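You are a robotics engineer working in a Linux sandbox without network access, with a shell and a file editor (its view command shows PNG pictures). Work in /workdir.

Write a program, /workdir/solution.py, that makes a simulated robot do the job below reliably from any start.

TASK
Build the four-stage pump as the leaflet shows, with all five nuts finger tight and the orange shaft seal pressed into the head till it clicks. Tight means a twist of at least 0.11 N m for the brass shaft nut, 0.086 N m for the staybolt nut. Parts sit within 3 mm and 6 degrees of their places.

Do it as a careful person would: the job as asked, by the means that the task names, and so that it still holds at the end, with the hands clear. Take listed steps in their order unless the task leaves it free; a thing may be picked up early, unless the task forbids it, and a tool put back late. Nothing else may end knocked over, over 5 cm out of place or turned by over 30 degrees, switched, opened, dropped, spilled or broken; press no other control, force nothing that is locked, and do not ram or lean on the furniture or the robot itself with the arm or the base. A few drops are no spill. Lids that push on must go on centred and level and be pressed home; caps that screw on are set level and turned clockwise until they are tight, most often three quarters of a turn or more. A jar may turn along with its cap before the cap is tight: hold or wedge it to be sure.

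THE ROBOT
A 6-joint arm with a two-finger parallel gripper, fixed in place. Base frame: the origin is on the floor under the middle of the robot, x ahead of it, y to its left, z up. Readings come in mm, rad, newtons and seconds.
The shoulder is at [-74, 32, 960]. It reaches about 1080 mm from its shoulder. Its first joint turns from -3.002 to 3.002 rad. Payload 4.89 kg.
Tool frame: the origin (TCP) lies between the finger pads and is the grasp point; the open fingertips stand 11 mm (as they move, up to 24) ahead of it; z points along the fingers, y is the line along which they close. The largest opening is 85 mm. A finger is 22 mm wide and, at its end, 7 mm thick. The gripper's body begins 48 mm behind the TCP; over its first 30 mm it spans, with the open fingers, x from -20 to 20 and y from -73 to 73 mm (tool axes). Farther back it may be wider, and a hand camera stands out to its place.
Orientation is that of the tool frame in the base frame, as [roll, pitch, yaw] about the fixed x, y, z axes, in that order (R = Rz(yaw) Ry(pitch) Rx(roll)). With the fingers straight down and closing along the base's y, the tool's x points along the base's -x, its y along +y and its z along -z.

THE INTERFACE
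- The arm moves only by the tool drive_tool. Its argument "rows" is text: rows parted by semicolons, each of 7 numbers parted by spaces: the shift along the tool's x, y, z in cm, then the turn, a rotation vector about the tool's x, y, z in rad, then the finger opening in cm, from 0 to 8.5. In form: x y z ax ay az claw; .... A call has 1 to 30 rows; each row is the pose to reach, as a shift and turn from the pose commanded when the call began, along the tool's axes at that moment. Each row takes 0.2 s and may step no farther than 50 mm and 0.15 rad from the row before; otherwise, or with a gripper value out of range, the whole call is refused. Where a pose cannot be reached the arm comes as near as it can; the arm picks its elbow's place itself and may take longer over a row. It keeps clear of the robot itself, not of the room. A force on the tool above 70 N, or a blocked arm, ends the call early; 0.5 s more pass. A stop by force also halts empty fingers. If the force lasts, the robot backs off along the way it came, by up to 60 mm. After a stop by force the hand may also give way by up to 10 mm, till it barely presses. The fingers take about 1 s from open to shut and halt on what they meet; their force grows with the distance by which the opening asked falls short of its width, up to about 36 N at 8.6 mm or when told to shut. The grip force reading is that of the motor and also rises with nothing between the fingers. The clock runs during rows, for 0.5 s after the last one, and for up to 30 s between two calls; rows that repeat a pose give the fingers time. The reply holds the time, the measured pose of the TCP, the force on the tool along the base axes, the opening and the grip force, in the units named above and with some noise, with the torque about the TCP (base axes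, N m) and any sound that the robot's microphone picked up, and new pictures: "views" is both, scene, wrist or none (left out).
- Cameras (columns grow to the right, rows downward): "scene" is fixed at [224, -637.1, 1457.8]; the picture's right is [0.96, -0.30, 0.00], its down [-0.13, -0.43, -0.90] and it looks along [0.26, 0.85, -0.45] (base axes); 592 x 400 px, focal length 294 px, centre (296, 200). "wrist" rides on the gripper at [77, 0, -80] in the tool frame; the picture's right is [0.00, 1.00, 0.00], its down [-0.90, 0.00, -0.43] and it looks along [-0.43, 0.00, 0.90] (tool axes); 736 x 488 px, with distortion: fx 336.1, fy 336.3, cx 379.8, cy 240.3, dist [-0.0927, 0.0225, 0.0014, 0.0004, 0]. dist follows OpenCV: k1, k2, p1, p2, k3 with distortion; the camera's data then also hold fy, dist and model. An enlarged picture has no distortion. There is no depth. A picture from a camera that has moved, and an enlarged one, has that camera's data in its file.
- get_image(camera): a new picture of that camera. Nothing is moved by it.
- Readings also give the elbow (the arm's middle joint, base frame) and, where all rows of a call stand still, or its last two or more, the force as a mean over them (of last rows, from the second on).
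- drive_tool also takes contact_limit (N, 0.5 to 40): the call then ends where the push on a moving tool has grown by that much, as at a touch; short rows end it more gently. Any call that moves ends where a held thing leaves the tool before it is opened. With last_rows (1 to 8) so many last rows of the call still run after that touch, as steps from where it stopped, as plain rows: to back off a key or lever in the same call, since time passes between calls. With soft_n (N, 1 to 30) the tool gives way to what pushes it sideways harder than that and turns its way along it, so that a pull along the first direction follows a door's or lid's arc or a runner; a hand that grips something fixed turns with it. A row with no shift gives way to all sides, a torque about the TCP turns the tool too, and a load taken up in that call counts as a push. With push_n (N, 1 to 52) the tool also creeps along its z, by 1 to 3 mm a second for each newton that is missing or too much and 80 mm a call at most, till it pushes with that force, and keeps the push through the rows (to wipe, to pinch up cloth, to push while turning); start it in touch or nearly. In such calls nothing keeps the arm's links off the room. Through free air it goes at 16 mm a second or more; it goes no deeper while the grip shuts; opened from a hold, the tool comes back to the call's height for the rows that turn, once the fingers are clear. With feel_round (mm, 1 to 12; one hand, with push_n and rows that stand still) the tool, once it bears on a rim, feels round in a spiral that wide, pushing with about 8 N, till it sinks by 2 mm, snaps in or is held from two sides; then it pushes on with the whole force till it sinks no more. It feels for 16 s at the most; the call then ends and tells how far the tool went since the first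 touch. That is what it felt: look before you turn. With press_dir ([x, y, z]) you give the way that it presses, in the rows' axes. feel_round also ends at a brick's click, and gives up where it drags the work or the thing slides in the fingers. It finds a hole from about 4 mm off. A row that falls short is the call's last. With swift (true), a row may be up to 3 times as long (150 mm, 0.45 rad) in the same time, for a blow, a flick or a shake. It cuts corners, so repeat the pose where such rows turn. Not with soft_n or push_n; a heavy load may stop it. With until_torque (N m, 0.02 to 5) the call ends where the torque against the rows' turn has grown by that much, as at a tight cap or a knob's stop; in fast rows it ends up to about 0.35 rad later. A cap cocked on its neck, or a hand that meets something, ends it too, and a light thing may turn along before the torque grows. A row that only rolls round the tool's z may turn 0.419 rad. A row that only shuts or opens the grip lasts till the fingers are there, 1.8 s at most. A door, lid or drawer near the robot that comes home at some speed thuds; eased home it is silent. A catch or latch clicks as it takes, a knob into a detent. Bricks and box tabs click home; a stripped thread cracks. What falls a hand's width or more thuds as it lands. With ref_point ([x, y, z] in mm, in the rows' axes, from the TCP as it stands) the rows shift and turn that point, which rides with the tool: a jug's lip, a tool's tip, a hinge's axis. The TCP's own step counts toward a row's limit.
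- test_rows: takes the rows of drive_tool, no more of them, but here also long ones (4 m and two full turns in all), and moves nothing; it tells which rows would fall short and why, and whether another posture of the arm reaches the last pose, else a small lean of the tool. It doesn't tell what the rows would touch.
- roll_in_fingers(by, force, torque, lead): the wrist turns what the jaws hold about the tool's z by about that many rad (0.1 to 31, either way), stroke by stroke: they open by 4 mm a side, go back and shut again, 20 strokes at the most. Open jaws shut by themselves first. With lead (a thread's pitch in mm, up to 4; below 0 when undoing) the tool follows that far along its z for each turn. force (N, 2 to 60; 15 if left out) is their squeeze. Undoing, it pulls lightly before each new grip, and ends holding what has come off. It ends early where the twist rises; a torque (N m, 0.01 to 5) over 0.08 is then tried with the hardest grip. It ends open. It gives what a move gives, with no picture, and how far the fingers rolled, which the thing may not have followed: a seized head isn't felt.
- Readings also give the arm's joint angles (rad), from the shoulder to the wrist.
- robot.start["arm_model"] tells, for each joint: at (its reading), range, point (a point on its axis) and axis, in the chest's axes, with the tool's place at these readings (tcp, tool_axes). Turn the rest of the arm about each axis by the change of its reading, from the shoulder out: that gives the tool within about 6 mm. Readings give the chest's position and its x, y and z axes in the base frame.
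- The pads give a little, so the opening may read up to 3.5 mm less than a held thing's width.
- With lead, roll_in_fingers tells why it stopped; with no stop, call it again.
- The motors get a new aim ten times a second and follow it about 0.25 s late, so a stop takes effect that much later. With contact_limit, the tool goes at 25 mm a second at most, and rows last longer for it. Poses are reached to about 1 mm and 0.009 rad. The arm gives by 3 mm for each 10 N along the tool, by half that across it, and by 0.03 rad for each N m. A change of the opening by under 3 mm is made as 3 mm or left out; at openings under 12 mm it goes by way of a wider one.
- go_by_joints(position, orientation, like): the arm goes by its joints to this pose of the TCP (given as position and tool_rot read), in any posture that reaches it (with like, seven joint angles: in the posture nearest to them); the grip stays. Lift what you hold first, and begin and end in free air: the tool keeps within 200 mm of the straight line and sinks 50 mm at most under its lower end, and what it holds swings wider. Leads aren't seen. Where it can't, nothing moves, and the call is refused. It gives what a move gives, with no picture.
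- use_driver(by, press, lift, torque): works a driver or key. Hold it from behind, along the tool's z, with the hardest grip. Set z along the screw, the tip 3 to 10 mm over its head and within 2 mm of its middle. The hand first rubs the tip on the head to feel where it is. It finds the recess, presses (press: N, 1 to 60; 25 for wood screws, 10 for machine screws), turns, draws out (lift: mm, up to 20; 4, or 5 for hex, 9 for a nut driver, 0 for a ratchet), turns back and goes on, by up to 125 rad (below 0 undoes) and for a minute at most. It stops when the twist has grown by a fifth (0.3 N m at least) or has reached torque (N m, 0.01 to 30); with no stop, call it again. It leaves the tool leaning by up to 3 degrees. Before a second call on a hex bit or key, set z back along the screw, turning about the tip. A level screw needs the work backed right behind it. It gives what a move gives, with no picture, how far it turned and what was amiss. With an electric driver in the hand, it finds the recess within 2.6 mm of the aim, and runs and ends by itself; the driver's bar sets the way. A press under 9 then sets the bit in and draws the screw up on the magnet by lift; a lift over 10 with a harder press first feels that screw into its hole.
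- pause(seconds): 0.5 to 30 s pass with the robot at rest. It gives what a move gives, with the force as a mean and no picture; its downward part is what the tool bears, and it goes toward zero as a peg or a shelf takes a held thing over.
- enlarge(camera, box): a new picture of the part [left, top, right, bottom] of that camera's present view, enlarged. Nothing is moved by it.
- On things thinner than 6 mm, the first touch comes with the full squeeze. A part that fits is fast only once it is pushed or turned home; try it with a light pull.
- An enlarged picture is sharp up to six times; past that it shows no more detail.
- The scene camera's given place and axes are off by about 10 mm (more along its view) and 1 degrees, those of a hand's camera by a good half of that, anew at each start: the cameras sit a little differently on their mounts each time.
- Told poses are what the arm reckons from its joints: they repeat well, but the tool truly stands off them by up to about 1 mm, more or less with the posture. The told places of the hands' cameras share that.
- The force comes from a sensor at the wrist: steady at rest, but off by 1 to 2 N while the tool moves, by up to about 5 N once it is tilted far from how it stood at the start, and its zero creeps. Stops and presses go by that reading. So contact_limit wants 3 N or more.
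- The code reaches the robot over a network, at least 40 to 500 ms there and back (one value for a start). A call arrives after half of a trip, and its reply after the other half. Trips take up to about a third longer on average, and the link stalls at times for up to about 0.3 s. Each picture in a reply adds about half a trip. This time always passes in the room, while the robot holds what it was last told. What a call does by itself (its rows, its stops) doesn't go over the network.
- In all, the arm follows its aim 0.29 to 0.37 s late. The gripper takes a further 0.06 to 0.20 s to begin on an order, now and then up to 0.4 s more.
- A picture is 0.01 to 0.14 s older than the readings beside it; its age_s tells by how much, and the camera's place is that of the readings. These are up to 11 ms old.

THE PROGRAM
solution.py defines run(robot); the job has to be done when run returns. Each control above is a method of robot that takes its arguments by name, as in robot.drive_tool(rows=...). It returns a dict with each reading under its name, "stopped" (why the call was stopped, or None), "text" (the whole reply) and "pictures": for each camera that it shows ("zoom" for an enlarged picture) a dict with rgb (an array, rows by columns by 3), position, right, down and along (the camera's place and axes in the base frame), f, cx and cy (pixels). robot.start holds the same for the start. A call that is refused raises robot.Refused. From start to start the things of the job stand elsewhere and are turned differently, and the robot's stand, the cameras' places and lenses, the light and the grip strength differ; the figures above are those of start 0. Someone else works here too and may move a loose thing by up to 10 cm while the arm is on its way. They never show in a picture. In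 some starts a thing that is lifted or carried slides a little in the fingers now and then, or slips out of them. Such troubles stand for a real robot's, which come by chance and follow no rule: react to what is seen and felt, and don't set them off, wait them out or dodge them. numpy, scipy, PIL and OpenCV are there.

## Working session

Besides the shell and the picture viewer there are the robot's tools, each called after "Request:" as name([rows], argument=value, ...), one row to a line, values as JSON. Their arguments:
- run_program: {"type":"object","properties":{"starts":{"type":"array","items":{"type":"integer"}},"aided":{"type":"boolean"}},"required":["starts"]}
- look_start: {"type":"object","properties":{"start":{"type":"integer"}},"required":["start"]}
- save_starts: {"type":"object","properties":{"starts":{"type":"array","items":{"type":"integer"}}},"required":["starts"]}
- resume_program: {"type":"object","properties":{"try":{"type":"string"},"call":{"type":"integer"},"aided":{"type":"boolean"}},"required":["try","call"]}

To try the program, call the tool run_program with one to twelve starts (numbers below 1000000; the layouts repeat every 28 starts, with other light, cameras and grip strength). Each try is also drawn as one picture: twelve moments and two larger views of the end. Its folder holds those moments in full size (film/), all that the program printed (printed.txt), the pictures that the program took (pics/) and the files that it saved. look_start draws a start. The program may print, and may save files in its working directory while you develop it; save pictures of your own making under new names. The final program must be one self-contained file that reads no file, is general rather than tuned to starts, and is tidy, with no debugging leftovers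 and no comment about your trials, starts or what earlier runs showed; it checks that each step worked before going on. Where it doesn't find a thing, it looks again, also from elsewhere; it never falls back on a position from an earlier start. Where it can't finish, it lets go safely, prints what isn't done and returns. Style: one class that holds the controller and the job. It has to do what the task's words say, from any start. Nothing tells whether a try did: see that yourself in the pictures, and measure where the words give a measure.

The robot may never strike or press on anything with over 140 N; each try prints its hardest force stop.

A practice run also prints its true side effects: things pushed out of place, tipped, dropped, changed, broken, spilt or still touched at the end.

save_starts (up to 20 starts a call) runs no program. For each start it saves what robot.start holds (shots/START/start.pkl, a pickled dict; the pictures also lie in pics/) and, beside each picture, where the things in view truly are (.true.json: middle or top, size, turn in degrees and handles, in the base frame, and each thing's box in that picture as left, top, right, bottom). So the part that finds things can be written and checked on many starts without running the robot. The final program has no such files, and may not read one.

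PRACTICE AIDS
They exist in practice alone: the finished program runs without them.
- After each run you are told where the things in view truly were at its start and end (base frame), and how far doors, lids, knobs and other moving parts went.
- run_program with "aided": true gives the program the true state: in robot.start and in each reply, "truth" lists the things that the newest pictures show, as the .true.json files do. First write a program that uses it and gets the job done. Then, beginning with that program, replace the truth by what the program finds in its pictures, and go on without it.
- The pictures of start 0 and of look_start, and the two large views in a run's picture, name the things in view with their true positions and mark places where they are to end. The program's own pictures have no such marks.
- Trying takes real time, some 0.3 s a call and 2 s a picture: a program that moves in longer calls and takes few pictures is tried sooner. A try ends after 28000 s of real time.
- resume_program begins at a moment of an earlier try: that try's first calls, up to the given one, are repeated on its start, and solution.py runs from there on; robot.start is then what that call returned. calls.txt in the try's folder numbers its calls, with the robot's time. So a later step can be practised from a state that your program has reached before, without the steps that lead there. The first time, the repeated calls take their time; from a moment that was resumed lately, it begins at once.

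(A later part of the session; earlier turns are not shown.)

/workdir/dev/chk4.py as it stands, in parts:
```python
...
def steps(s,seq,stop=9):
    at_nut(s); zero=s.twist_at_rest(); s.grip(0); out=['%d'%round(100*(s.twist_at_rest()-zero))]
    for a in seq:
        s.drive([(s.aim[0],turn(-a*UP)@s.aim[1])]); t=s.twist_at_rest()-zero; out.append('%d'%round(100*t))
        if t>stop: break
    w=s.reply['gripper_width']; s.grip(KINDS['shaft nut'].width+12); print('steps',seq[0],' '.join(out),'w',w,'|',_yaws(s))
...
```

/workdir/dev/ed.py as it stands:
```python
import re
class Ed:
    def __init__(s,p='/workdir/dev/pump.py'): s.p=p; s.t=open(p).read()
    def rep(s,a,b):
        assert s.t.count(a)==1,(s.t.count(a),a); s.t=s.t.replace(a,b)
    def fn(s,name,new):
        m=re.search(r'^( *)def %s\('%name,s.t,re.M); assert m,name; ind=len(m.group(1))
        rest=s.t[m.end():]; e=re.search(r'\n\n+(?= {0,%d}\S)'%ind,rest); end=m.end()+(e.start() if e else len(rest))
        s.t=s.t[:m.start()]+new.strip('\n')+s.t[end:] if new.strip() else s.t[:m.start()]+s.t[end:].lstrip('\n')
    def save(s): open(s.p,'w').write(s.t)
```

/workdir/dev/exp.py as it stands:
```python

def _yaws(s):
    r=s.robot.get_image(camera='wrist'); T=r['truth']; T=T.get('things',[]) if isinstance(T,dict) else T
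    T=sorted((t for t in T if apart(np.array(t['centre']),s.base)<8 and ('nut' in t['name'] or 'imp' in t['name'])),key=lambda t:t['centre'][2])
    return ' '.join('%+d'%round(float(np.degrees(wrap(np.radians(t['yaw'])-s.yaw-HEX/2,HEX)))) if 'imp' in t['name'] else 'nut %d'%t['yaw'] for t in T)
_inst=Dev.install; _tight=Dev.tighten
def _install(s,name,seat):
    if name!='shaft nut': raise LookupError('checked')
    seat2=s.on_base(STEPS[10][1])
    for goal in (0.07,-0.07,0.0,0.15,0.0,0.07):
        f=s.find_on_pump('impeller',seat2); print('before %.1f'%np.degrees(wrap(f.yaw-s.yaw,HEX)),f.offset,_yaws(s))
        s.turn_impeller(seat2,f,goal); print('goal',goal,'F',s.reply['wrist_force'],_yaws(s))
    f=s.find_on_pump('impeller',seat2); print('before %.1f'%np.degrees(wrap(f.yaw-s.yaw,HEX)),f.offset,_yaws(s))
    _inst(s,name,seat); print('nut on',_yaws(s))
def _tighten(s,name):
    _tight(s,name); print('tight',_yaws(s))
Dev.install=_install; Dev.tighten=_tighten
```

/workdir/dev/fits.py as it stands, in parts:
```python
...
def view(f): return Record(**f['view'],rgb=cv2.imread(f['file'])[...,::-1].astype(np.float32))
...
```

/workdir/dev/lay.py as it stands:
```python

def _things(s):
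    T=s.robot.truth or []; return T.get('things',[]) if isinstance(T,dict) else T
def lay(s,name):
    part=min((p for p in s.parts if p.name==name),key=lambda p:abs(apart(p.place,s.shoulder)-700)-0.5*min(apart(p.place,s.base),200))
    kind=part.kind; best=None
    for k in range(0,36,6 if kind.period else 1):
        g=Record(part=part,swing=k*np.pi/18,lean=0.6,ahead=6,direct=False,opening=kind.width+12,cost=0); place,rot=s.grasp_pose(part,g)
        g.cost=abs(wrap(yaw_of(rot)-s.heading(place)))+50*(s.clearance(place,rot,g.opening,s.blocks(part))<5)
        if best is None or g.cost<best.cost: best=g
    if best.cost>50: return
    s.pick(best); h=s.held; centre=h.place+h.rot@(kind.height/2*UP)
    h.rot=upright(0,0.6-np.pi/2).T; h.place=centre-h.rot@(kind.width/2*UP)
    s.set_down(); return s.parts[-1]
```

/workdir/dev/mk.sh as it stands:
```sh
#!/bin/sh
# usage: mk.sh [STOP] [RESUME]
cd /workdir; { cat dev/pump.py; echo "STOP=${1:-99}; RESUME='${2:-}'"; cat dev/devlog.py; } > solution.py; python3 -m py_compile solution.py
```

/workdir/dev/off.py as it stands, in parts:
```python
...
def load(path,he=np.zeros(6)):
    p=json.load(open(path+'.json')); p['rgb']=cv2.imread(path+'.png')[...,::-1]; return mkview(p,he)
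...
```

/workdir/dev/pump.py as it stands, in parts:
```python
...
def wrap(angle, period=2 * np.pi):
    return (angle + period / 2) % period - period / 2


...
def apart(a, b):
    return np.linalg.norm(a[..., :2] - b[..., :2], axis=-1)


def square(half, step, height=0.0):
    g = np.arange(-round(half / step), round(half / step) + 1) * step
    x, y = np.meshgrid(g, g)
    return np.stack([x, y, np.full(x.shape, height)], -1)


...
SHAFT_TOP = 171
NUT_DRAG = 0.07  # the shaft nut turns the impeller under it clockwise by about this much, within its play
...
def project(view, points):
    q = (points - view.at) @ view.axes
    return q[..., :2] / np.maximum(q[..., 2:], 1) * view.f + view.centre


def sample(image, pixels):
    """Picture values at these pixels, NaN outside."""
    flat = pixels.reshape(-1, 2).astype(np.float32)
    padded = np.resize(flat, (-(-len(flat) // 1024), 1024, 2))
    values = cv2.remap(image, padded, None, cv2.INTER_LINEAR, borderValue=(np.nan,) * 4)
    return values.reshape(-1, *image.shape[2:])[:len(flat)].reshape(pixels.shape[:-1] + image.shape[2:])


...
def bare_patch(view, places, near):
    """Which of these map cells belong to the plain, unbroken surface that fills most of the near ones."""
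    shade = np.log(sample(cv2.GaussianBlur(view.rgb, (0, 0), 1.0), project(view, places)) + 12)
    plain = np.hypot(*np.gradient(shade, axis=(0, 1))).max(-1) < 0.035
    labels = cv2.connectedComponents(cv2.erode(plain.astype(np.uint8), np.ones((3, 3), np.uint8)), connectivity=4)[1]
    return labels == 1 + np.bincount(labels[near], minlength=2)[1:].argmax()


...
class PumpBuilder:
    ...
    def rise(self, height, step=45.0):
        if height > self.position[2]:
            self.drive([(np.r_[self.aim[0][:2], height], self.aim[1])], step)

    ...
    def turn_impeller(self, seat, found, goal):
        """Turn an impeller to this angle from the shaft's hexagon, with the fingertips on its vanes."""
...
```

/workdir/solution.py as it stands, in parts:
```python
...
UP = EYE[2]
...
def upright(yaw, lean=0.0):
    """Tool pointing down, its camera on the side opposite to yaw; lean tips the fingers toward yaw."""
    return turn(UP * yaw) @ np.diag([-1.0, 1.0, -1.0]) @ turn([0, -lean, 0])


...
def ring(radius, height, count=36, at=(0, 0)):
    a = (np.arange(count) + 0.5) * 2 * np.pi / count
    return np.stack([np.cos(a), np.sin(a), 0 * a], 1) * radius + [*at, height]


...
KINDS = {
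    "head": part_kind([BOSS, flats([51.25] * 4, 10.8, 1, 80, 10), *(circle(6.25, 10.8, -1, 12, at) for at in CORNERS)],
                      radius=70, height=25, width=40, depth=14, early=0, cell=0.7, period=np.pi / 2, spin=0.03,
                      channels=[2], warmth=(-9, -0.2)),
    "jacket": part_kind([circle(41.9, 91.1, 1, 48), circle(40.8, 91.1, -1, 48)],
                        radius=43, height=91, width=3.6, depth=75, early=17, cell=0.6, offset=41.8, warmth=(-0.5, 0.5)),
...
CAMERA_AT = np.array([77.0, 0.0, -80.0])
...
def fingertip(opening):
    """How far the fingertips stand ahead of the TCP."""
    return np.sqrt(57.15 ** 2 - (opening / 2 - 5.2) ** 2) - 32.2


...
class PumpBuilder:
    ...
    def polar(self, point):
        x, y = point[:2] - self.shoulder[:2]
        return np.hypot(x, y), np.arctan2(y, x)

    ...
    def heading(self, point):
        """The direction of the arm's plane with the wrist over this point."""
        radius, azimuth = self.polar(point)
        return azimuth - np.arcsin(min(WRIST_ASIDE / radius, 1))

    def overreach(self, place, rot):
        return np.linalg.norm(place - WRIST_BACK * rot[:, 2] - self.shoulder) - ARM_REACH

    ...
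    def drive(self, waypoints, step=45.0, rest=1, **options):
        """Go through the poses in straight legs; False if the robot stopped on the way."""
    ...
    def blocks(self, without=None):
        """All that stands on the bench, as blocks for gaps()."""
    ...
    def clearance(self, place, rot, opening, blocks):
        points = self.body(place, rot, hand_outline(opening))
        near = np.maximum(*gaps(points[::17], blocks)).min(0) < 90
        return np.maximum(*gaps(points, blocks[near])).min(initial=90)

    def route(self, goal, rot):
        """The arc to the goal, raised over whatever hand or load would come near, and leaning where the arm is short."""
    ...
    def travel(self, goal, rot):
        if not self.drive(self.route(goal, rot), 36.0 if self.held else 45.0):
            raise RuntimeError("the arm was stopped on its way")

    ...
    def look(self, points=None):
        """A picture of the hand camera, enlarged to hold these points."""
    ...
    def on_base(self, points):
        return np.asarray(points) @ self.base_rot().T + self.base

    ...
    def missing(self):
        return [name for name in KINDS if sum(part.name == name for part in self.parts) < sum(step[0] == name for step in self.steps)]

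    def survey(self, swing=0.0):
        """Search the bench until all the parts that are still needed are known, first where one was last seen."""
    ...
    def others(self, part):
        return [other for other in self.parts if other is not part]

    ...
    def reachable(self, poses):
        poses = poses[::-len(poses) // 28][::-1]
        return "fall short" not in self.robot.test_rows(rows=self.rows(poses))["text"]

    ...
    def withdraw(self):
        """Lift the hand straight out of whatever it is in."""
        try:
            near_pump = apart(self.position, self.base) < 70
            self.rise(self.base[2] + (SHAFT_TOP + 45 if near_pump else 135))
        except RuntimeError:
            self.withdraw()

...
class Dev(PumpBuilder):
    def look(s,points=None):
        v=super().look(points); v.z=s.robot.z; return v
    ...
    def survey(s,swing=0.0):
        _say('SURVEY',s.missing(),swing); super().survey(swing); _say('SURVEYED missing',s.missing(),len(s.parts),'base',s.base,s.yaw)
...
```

Request:
resume_program(try="045_start84", call=254, aided=true)

```text
start 84: the program ran to its end; ended at 846 s after 134 calls; force stops 0; side effects: none; picture: runs/049_start84/film.png
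truly, at the start (base frame, mm): stage chamber middle [346.0, 728.0, 753.0], turned 143.0 degrees; stage impeller middle [879.0, 433.0, 746.0], turned -80.0 degrees; spacer sleeve middle [275.0, 799.0, 745.0], turned 145.0 degrees; stage chamber middle [539.0, 805.0, 753.0], turned 57.0 degrees; stage impeller middle [793.0, 496.0, 746.0], turned -73.0 degrees; spacer sleeve middle [299.0, 537.0, 745.0], turned 77.0 degrees; stage chamber middle [138.0, 725.0, 753.0], turned 52.0 degrees; stage impeller middle [440.0, 461.0, 746.0], turned 36.0 degrees; spacer sleeve middle [231.0, 891.0, 745.0], turned 140.0 degrees; stage chamber middle [63.0, 870.0, 753.0], turned -169.0 degrees; stage impeller middle [547.0, 427.0, 746.0], turned -161.0 degrees; outer jacket middle [393.0, 950.0, 786.0], turned 44.0 degrees; pump head middle [687.0, 632.0, 752.0], turned 104.0 degrees; brass shaft nut middle [287.0, 958.0, 745.0], turned 174.0 degrees; orange shaft seal middle [484.0, 736.0, 745.0], turned 68.0 degrees; staybolt nut middle [606.0, 539.0, 745.0], turned -163.0 degrees
truly, at the end (base frame, mm): stage chamber middle [470.0, 612.0, 818.0], turned 129.0 degrees; stage impeller middle [470.0, 612.0, 862.0], turned -42.0 degrees; stage chamber middle [470.0, 612.0, 862.0], turned 62.0 degrees; stage chamber middle [470.0, 612.0, 796.0], turned 34.0 degrees; stage chamber middle [470.0, 612.0, 840.0], turned 157.0 degrees; outer jacket middle [393.0, 950.0, 786.0], turned 44.0 degrees; pump head middle [687.0, 632.0, 752.0], turned 104.0 degrees; brass shaft nut middle [470.0, 612.0, 873.0], turned 128.0 degrees; orange shaft seal middle [484.0, 736.0, 745.0], turned 68.0 degrees; staybolt nut middle [606.0, 539.0, 745.0], turned -163.0 degrees; staybolt nut middle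 [686.0, 452.0, 745.0], turned -73.0 degrees; staybolt nut middle [509.0, 510.0, 745.0], turned -118.0 degrees; leaflet middle [777.0, 841.0, 873.0], turned -47.0 degrees
before -0.4 [0.01 0.31 0.62] +0 -1 +0 +0
goal 0.07 F [-0.3, 0.1, 3.0] +0 +0 +0 +4
before 2.4 [-0.15  0.18  0.29] +0 +0 +0 +4
goal -0.07 F [-0.5, -0.9, 4.2] +0 -1 -1 -3
before -3.6 [-0.04  0.04  0.75] +0 -1 -1 -3
goal 0.0 F [-0.7, -0.5, 4.9] +0 +0 +0 +0
before -0.3 [-0.25  0.14  0.64] +0 +0 +0 +0
goal 0.15 F [-0.9, -0.3, 5.1] +0 +0 +1 +6
before 4.4 [-0.11  0.27  0.35] +0 +0 +1 +5
goal 0.0 F [0.1, 0.8, 4.0] +0 -1 +0 +1
before -0.0 [0.13 0.15 0.23] +0 -1 +0 +1
goal 0.07 F [-0.2, -0.2, 4.7] +0 +0 +1 +5
before 4.1 [0.05 0.31 0.79] +0 +0 +1 +5
nut on +0 +0 +1 +5 nut -174
tight +0 -1 -1 +3 nut 128
Stopped: checked. Not done: jacket, head, staybolt nut, staybolt nut, staybolt nut, staybolt nut, seal.
['11:align', '11:align', '11:align', '11:align', '11:align', '11:align'] 2:19
```

```bash
cd /workdir; python3 - <<'E'
import sys; sys.path.insert(0,'dev')
from ed import Ed
e=Ed()
e.rep("NUT_DRAG = 0.07","NUT_DRAG = 0.06")
e.rep("""in np.linspace(angle, goal, 12)])
""","""in np.linspace(angle, goal, 12)])
        self.rise(self.base[2] + SHAFT_TOP + 40)
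""")
e.rep("""            if found.offset[2] < (4.2 if kind.lead else 3.2):
                return
""","""            if found.offset[2] < (4.2 if kind.lead else 3.2):
                break
""")
e.rep("""        raise RuntimeError(f"the {name} isn't down on its seat")
""","""        else:
            raise RuntimeError(f"the {name} isn't down on its seat")
        if name == "impeller" and self.steps[1][0] == "shaft nut":
            self.turn_impeller(seat, found, NUT_DRAG)
""")
e.save()
E
cp dev/pump.py dev/pump_049.py
for d in runs/0[2-4]*_start*; do n=$(cat $d/log.txt 2>/dev/null | grep -c "SETBACK.*slipped"); m=$(grep -c "slipped" $d/printed.txt); if [ "$n" != 0 -o "$m" != 0 ]; then echo "$d: $( (grep -h 'SETBACK.*slipped' $d/log.txt 2>/dev/null || grep -h slipped $d/printed.txt) | sed 's/.*the \(.*\) slipped.*/\1/' | tr '\n' ',') | $(grep -h 'built\|Stopped' $d/printed.txt | cut -c1-60)"; fi; done 2>/dev/null; ls -d runs/0[3-4]*_start* | wc -l
```

```text
runs/022_start3: chamber, | Stopped: the head could not be fitted. Not fitted: head, sta
runs/022_start4: sleeve,sleeve, | The pump is built.
runs/022_start8: chamber,chamber, | Stopped: the staybolt nut could not be fitted. Not fitted: s
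runs/027_start11: chamber,impeller,jacket, | The pump is built.
runs/027_start12: impeller,chamber,staybolt nut, | The pump is built.
runs/027_start14: chamber,chamber, | The pump is built.
runs/027_start15: staybolt nut, | The pump is built.
runs/027_start19: sleeve,chamber,staybolt nut, | The pump is built.
runs/027_start22: staybolt nut, | The pump is built.
runs/030_start30: sleeve,impeller, | The pump is built.
runs/030_start37: chamber,head, | Stopped: no head was found. Not done: head, staybolt nut, st
runs/030_start53: shaft nut, | The pump is built.
runs/030_start54: impeller, | The pump is built.
runs/036_start15: impeller,impeller, | Stopped: checked. Not done: jacket, head, staybolt nut, stay
runs/036_start4: chamber, | Stopped: checked. Not done: jacket, head, staybolt nut, stay
runs/037_start60: impeller, | The pump is built.
runs/037_start63: sleeve,chamber, | The pump is built.
runs/037_start70: staybolt nut, | The pump is built.
runs/043_start73: staybolt nut, | The pump is built.
runs/043_start80: chamber, | The pump is built.
runs/044_start95: staybolt nut, | The pump is built.
runs/047_start22: sleeve,impeller, | The pump is built.
runs/047_start63: chamber, | The pump is built.
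runs/047_start89: sleeve,chamber, | Stopped: no sleeve was found. Not done: sleeve, chamber, imp
runs/047_start91: chamber, | The pump is built.
runs/048_start6: impeller,impeller,chamber, | Stopped: checked. Not done: sleeve, chamber, impeller, shaft
runs/048_start63: sleeve, | Stopped: checked. Not done: sleeve, chamber, impeller, shaft
87
```

```bash
cd /workdir; grep -n "SETBACK" runs/048_start*/log.txt | head -40; grep -n -B8 -m1 "stopped on its way" runs/048_start21/log.txt | cut -c1-260; ls runs/048_start21 runs/047_start89
```

```text
runs/048_start6/log.txt:152: 173  281.9 SETBACK the arm was stopped on its way
runs/048_start6/log.txt:181: 197  334.7 SETBACK the impeller slipped out of the fingers
runs/048_start6/log.txt:217: 284  538.5 SETBACK the impeller slipped out of the fingers
runs/048_start6/log.txt:227: 292  557.5 SETBACK the impeller isn't on the pump
runs/048_start6/log.txt:298: 415  827.4 SETBACK the chamber slipped out of the fingers
runs/048_start6/log.txt:405: 572 1165.3 SETBACK the grip missed the impeller
runs/048_start63/log.txt:151: 172  231.7 SETBACK the arm was stopped on its way
runs/048_start75/log.txt:147: 167  174.6 SETBACK the arm was stopped on its way
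runs/048_start89/log.txt:109: 123  156.1 SETBACK the arm was stopped on its way
runs/047_start89:
calls.txt
film
film.png
fits.pkl
log.txt
pics
printed.txt
solution.py
state00.pkl
state01.pkl
state02.pkl
state03.pkl
state04.pkl
state05.pkl
state06.pkl
state07.pkl
state08.pkl

runs/048_start21:
calls.txt
film
film.png
fits.pkl
log.txt
lying.pkl
pics
printed.txt
solution.py
state00.pkl
state01.pkl
state02.pkl
state03.pkl
state04.pkl
state05.pkl
state06.pkl
state07.pkl
```

```bash
cd /workdir; sed -n 143,153p runs/048_start63/log.txt | cut -c1-300; echo; sed -n 101,110p runs/048_start89/log.txt | cut -c1-300; echo; tail -c 1900 runs/048_start21/solution.py; grep -n "SETBACK\|STEP\|SURVEY\|TILTED" runs/047_start89/log.txt | cut -c1-200
```

```text
 165  213.8     test would fall short: row 5, 6, 7 (row 5: joint 3 at its end (1 is at the shoulder); short by 3.0 mm and 0.0 rad; no clear posture reaches the last pose f
 166  213.8     test would fall short: row 5, 6, 7 (row 5: the arm is stretched; short by 4.0 mm and 0.017 rad; no clear posture reaches the last pose from here; it does w
 168  213.8     drive  [ 343.8 -621.1  791.6] F [-0.8, -0.2, -1.4] w 17.2 
 169  224.8     drive {'contact_limit': 5} [ 344.1 -621.3  762.8] F [-0.7, -0.3, 0.7] w 17.2 stopped in row 2: the force on the tool changed by as much as was asked; the commanded pose now lies on the row's line, as far along as the tool got
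 169  227.0 LETGO staybolt nut [199.9  -80.28   6.21] held [-0.41  0.01 28.77]
 170  227.0     drive  [ 344.1 -621.3  762.8] F [-1.0, 0.1, -1.0] w 26.0 
 171  228.5     drive  [ 343.2 -620.1  820.5] F [-0.8, 0.4, -2.2] w 26.4 out of reach, approached as far as the arm can: row 2 (row 2: joint 3 at its end (1 is at the shoulder); short by 12.0 mm and 0.0 rad)
 172  229.6     drive  [ 343.  -617.9  842.6] F [-1.2, 0.1, -1.9] w 85.2 out of reach, approached as far as the arm can: row 2 (row 2: joint 3 at its end (1 is at the shoulder); short by 23.0 mm and 0.0 rad)
 172  231.7 SETBACK the arm was stopped on its way
 173  231.7     drive  [ 341.9 -616.8  863.4] F [-1.2, -0.1, -1.6] w 85.2 out of reach, approached as far as the arm can: row 1 (row 1: joint 3 at its end (1 is at the shoulder); short by 11.0 mm and 0.0 rad)
 173  232.6 STEP 0 chamber

 116  133.8     test would fall short: row 5, 6 (row 5: joint 3 at its end (1 is at the shoulder); short by 30.0 mm and 0.052 rad; no clear posture reaches the last pose f
 117  133.8     test would fall short: row 5, 6 (row 5: joint 3 at its end (1 is at the shoulder); short by 26.0 mm and 0.035 rad; no clear posture reaches the last pose f
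 119  133.8     drive  [683.3 275.4 795.1] F [1.2, -0.7, 1.8] w 24.0 
 120  149.2     drive {'contact_limit': 5} [681.8 275.2 762.8] F [1.5, -0.2, 3.2] w 24.0 stopped in row 2: the force on the tool changed by as much as was asked; the commanded pose now lies on the row's line, as far along as the tool got
 120  151.6 LETGO seal [ 229.26 -111.05    3.33] held [-2.32 -0.01 30.49]
 121  151.6     drive  [681.8 275.2 762.8] F [1.2, -0.3, 1.6] w 33.6 
 122  153.1     drive  [680.3 274.4 833.3] F [1.6, -0.4, 1.4] w 33.6 out of reach, approached as far as the arm can: row 3 (row 3: joint 3 at its end (1 is at the shoulder); short by 36.0 mm and 0.0 rad)
 123  154.4     drive  [678.6 273.9 854.8] F [1.7, -0.9, 1.4] w 85.2 out of reach, approached as far as the arm can: row 1 (row 1: joint 3 at its end (1 is at the shoulder); short by 11.0 mm and 0.0 rad)
 123  156.1 SETBACK the arm was stopped on its way
 124  156.1     drive  [676.7 272.9 875. ] F [1.7, -0.6, 1.2] w 85.2 

nd.width+12,cost=0); place,rot=s.grasp_pose(part,g)
        g.cost=abs(wrap(yaw_of(rot)-s.heading(place)))+50*(s.clearance(place,rot,g.opening,s.blocks(part))<5)
        if best is None or g.cost<best.cost: best=g
    if best.cost>50: return
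    s.pick(best); h=s.held; centre=h.place+h.rot@(kind.height/2*UP)
    h.rot=upright(0,0.6-np.pi/2).T; h.place=centre-h.rot@(kind.width/2*UP)
    s.set_down(); return s.parts[-1]
def _pack(v): return {**vars(v),'rgb':v.rgb.astype(np.uint8)}
_inst=Dev.install; _done=[]
def _install(s,name,seat):
    global IMPELLER_DRAG
    k=len(STEPS)-len(s.steps)
    if not _done:
        _done.append(1); out=[]
        for n in ('sleeve','shaft nut','seal','staybolt nut'):
            try: p=lay(s,n)
            except RuntimeError as e: print(n,e); s.withdraw(); continue
            if p is None: continue
            p.name='x'; views=[]; s.opening=85.
            for swing,h,off in ((0,360,90),(0.8,150,-77)):
                az=s.polar(p.place)[1]+swing; s.travel(p.place+off*upright(az)[:,0]+h*UP,upright(az))
                if h>300: views.append(_pack(s.look())); s.robot.get_image(camera='wrist')
                T=[t for t in _things(s) if n.split()[0] in t['name'] and apart(np.array(t['centre']),p.place)<60]
                if T and h>300: t=min(T,key=lambda t:apart(np.array(t['centre']),p.place)); p.place=np.r_[t['centre'][:2],s.base[2]]; print(n,'tilt',t['tilt'],end='; ')
                views.append(_pack(s.look(ring(190,0,4)+p.place) if h>300 else s.look(ring(35,10)+p.place)))
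            out.append(dict(name=n,place=p.place,views=views,truth=T,parts=[(q.name,q.place) for q in s.parts],base=(s.base,s.yaw)))
        _pk.dump(out,open('lying.pkl','wb')); print()
    if k>7: raise LookupError('checked')
    IMPELLER_DRAG={1:0.0,4:0.045,7:0.085}.get(k,0)
    _inst(s,name,seat)
    if k==7: print('IMPELLERS',_yaws(s))
Dev.install=_install
11:  20   38.6 SURVEY ['head', 'jacket', 'chamber', 'impeller', 'seal', 'shaft nut', 'sleeve', 'staybolt nut'] 0.0
37:  57   85.0 SURVEYED missing [] 19 base [576.16 506.13 740.66] 0.7859317525301918
38:  57   85.0 STEP 0 chamber
45:  63  113.0 SETBACK the grip missed the chamber
47:  64  114.5 STEP 0 chamber
48:  64  114.5 SURVEY ['chamber'] 0.0
51:  71  117.6 SURVEYED missing [] 19 base [576.16 506.13 740.66] 0.7859317525301918
68:  85  146.1 STEP 1 impeller
87: 101  173.9 STEP 2 sleeve
95: 108  189.8 SETBACK the sleeve slipped out of the fingers
97: 109  190.9 STEP 2 sleeve
98: 109  190.9 SURVEY ['sleeve'] 0.0
101: 116  193.8 TILTED spacer sleeve [-183.88  -26.98   10.34] 90
119: 188  285.6 SURVEYED missing ['sleeve'] 16 base [576.16 506.13 740.66] 0.7859317525301918
139: 205  323.2 STEP 3 chamber
156: 219  349.0 STEP 4 impeller
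173: 235  381.5 STEP 5 sleeve
190: 250  409.8 STEP 6 chamber
198: 257  423.6 SETBACK the chamber slipped out of the fingers
200: 258  425.2 STEP 6 chamber
201: 258  425.2 SURVEY ['chamber', 'sleeve'] 0.0
225: 340  517.8 SURVEYED missing ['sleeve'] 12 base [576.16 506.13 740.66] 0.7859317525301918
243: 355  550.1 STEP 7 impeller
260: 369  578.4 STEP 8 sleeve
261: 369  578.4 SURVEY ['sleeve'] 0
286: 445  668.7 SURVEYED missing ['sleeve'] 10 base [576.16 506.13 740.66] 0.7859317525301918
287: 445  668.7 SURVEY ['sleeve'] 1.3
305: 517  766.1 SURVEYED missing ['sleeve'] 10 base [576.16 506.13 740.66] 0.7859317525301918
306: 517  766.1 SURVEY ['sleeve'] -1.3
323: 588  862.8 SURVEYED missing ['sleeve'] 10 base [576.16 506.13 740.66] 0.7859317525301918
```

```bash
cd /workdir; cat > dev/isl.py <<'E'
import sys,pickle; sys.path.insert(0,'dev')
from pump import *
L=pickle.load(open('runs/048_start21/lying.pkl','rb'))
tiles=[]
for o in L:
    print(o['name'],o['place'],[(t['centre'],t['yaw'],t['tilt']) for t in o['truth']],[v['rgb'].shape for v in o['views']])
    row=[]
    for v,(half,cell) in zip(o['views'],((200,2),(100,1),(33,0.7))):
        v=Record(**{**v,'rgb':v['rgb'].astype(np.float32)})
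        places=square(half,cell,8)+o['place']
        m=bare_patch(v,places,np.ones(places.shape[:2],bool))
        im=np.nan_to_num(sample(v.rgb,project(v,places))).astype(np.uint8)
        im2=im.copy(); im2[~m]=im2[~m]//2+[120,0,0]
        row+= [cv2.resize(x,(240,240),interpolation=cv2.INTER_NEAREST) for x in (im,im2)]
    tiles.append(np.hstack(row))
cv2.imwrite('out/a.jpg',np.vstack(tiles)[...,::-1])
E
python3 dev/isl.py
```

```text
sleeve [626.        291.        740.1425133] [([626.0, 291.0, 751.0], -63.0, 90)] [(486, 736, 3), (486, 736, 3), (486, 736, 3)]
shaft nut [481.        244.        740.1425133] [([481.0, 244.0, 749.0], -60.0, 90)] [(486, 736, 3), (486, 736, 3), (486, 736, 3)]
staybolt nut [ 608.        -367.         740.1425133] [([608.0, -367.0, 745.0], -133.0, 180)] [(486, 736, 3), (486, 736, 3), (486, 736, 3)]
```

View /workdir/out/a.jpg

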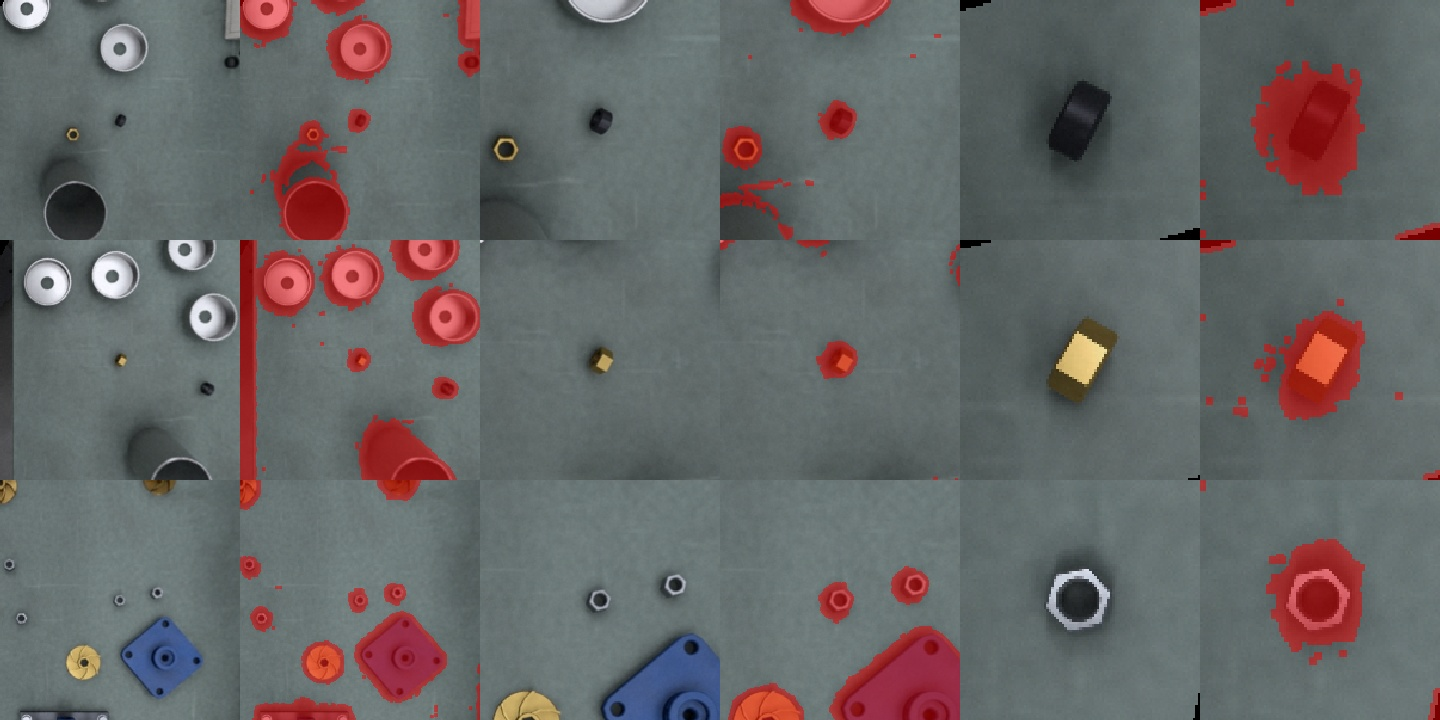

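```bash
cd /workdir; python3 - <<'E'
import sys; sys.path.insert(0,'dev')
from ed import Ed
e=Ed()
e.fn('bare_patch','''
def bare_patch(view, places, near, steepest=0.035):
    """Which of these map cells belong to the plain, unbroken surface that fills most of the near ones."""
    shade = np.log(sample(cv2.GaussianBlur(view.rgb, (0, 0), 1.0), project(view, places)) + 12)
    plain = np.hypot(*np.gradient(shade, axis=(0, 1))).max(-1) < steepest
    labels = cv2.connectedComponents(cv2.erode(plain.astype(np.uint8), np.ones((3, 3), np.uint8)), connectivity=4)[1]
    return labels == 1 + np.bincount(labels[near], minlength=2)[1:].argmax()


def islands(bare, places):
    """The box round each thing that lies alone on a bare patch: middle, breadth, length, yaw of its short side."""
    for outline in cv2.findContours(bare.astype(np.uint8), cv2.RETR_LIST, cv2.CHAIN_APPROX_SIMPLE)[0]:
        middle, sides, degrees = cv2.minAreaRect(places[outline[:, 0, 1], outline[:, 0, 0], :2].astype(np.float32))
        yield np.array(middle), *sorted(sides), np.radians(degrees + 90 * (sides[0] > sides[1]))
''')
e.save()
E
cat > dev/isl.py <<'E'
import sys,pickle; sys.path.insert(0,'dev')
from pump import *
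L=pickle.load(open('runs/048_start21/lying.pkl','rb'))
for o in L:
    print(o['name'],o['place'],[(t['centre'],t['yaw'],t['tilt']) for t in o['truth']])
    vs=[Record(**{**v,'rgb':v['rgb'].astype(np.float32)}) for v in o['views']]
    places=square(900,2)+o['place']
    m=bare_patch(vs[0],places,apart(places,o['place'])<160)
    print('  map',[(np.round(c-o['place'][:2]).tolist(),round(a),round(b)) for c,a,b,y in islands(m,places) if a>12 and b<70 and apart(c,o['place'])<260])
    for th in (0.035,0.05,0.07,0.1):
        cells=square(30,0.4,10)+o['place']
        m=bare_patch(vs[2],cells,apart(cells,o['place'])<30,th)
        print('  ',th,[(np.round(c-o['place'][:2],1).tolist(),round(a,1),round(b,1),round(np.degrees(wrap(y,np.pi)))) for c,a,b,y in islands(m,cells) if a>4 and b<50])
E
python3 dev/isl.py
```

```text
sleeve [626.        291.        740.1425133] [([626.0, 291.0, 751.0], -63.0, 90)]
  map [([-35.0, 51.0], 14, 30), ([-1.0, 2.0], 40, 44)]
   0.035 [([-10.1, -3.5], 5.5, 6.1, 56), ([-0.4, 2.2], 21.6, 30.0, 0)]
   0.05 [([-0.3, 1.1], 20.5, 26.1, -2)]
   0.07 [([-0.5, 0.9], 15.1, 25.7, 21)]
   0.1 [([-0.4, 0.1], 13.6, 23.4, 27)]
shaft nut [481.        244.        740.1425133] [([481.0, 244.0, 749.0], -60.0, 90)]
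  map [([146.0, 49.0], 42, 48), ([-1.0, 0.0], 42, 44)]
   0.035 [([0.1, 1.4], 19.6, 29.5, 12)]
   0.05 [([0.2, 1.3], 16.4, 27.5, 30)]
   0.07 [([0.0, 0.6], 14.8, 26.5, 30)]
   0.1 [([0.5, -0.1], 14.5, 24.6, 30)]
staybolt nut [ 608.        -367.         740.1425133] [([608.0, -367.0, 745.0], -133.0, 180)]
  map [([127.0, 188.0], 14, 24), ([-167.0, 30.0], 41, 41), ([-2.0, -2.0], 38, 44), ([62.0, -12.0], 40, 40), ([-187.0, -59.0], 37, 45)]
   0.035 [([-0.2, -2.2], 22.0, 28.4, 0)]
   0.05 [([-0.3, -0.0], 21.6, 22.4, 18)]
   0.07 [([-0.2, -0.2], 20.5, 20.8, -76)]
   0.1 [([-0.4, -0.2], 18.6, 20.1, -47)]
```

```bash
cd /workdir; python3 - <<'E'
import sys; sys.path.insert(0,'dev')
from ed import Ed
e=Ed()
e.rep("self.bench_cells, self.scenery = np.zeros((0, 3)), []","self.bench_cells, self.scenery, self.specks = np.zeros((0, 3)), [], []")
e.rep("""        stations = list(self.on_base([(*station, 0) for station in STATIONS]))
""","""        stations, self.specks = list(self.on_base([(*station, 0) for station in STATIONS])), []
""")
e.rep("""        self.bare |= bare_patch(self.look(), places, apart(places, station) < 160)
""","""        bare = bare_patch(self.look(), places, apart(places, station) < 160)
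        self.bare |= bare
        self.specks += [np.r_[middle, self.base[2]] for middle, breadth, length, _ in islands(bare, places)
                        if breadth > 22 and length < 70 and apart(middle, station) < 220]
""")
e.rep("""            if not grasps:
                raise LookupError""","""            if not grasps:
                self.find_on_rim(name)
                raise LookupError""")
e.rep("""    def clear_round_pump(self):""",'''    def find_on_rim(self, name):
        """Look closely at the small things that the search could not name; a ring that stands on its rim is pushed over."""
        width = KINDS[name].width
        for speck in self.specks:
            if all(apart(speck, part.place) > 20 for part in self.parts) and KINDS[name].radius < 15:
                rot, cells = upright(self.polar(speck)[1] + np.pi / 2), square(35, 0.4, 10) + speck
                self.travel(speck + 150 * UP - CAMERA_AT[0] * rot[:, 0], rot)
                bare = bare_patch(self.look(ring(42, 10) + speck), cells, apart(cells, speck) < 35, steepest=0.1)
                for middle, breadth, length, yaw in islands(bare, cells):
                    if 9 < breadth < 0.8 * length and width - 2 < length < width + 10:
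                        self.last_seen = np.r_[middle, self.base[2]]
                        self.topple(self.last_seen + (width - 3.5) * UP, yaw)
                        raise RuntimeError(f"the {name} stood on its rim")

    def topple(self, point, yaw):
        """Sweep the shut fingertips to this point, along the yaw or against it."""
        self.opening = 4.0
        rot = upright(self.heading(point) + wrap(yaw - self.heading(point), np.pi))
        end = point + fingertip(self.opening) * UP
        start = max(end + 24 * rot[:, 0], end - 24 * rot[:, 0], key=lambda p: self.clearance(p, rot, self.opening, self.blocks()))
        self.travel(start + 35 * UP, rot)
        if self.drive([(start, rot)], contact_limit=5):
            self.drive([(end, rot)], contact_limit=5)

    def clear_round_pump(self):''')
e.rep("""            if self.clearance(place, rot, held.width + 9, blocks) > 14 and self.reachable(self.route(place, rot)):
                break""","""            roomy = self.overreach(place + 110 * UP, rot) < 0 and self.clearance(place, rot, held.width + 9, blocks) > 14
            if roomy and self.reachable(self.route(place, rot)):
                break""")
e.save()
E
cat dev/lay.py > dev/exp.py; cat >> dev/exp.py <<'E'
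def _tilts(s,n,at):
    s.robot.get_image(camera='wrist')
    return [((np.array(t['centre'])-at).round().tolist(),t['tilt']) for t in _things(s) if n.split()[0] in t['name'] and apart(np.array(t['centre']),at)<70]
def _install(s,name,seat):
    global STATIONS
    STATIONS=[]
    for n in ('sleeve','staybolt nut','shaft nut','seal'):
        try:
            p=lay(s,n)
            if p is None: continue
            s.parts=s.others(p); s.last_seen=p.place; s.survey()
            print(n,'laid',_tilts(s,n,p.place),'missing',s.missing(),'specks',len(s.specks),end=' ')
            if n in s.missing():
                try: s.find_on_rim(n); print('NOT FOUND',end=' ')
                except RuntimeError as e: print(e,end=' '); s.withdraw()
                s.survey(); print(_tilts(s,n,p.place),'missing',s.missing(),end='')
            print()
        except RuntimeError as e: print(n,'ERR',e); s.withdraw()
    raise LookupError('checked')
Dev.install=_install
E
sh dev/mk.sh; cat dev/exp.py >> solution.py; python3 -m py_compile solution.py
```

```text
(no output)
```

```bash
cd /workdir; sed -i 's/    STATIONS=\[\]/    STATIONS=STATIONS[:1]/' dev/exp.py; sh dev/mk.sh; cat dev/exp.py >> solution.py; python3 -m py_compile solution.py
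```

```text
(no output)
```

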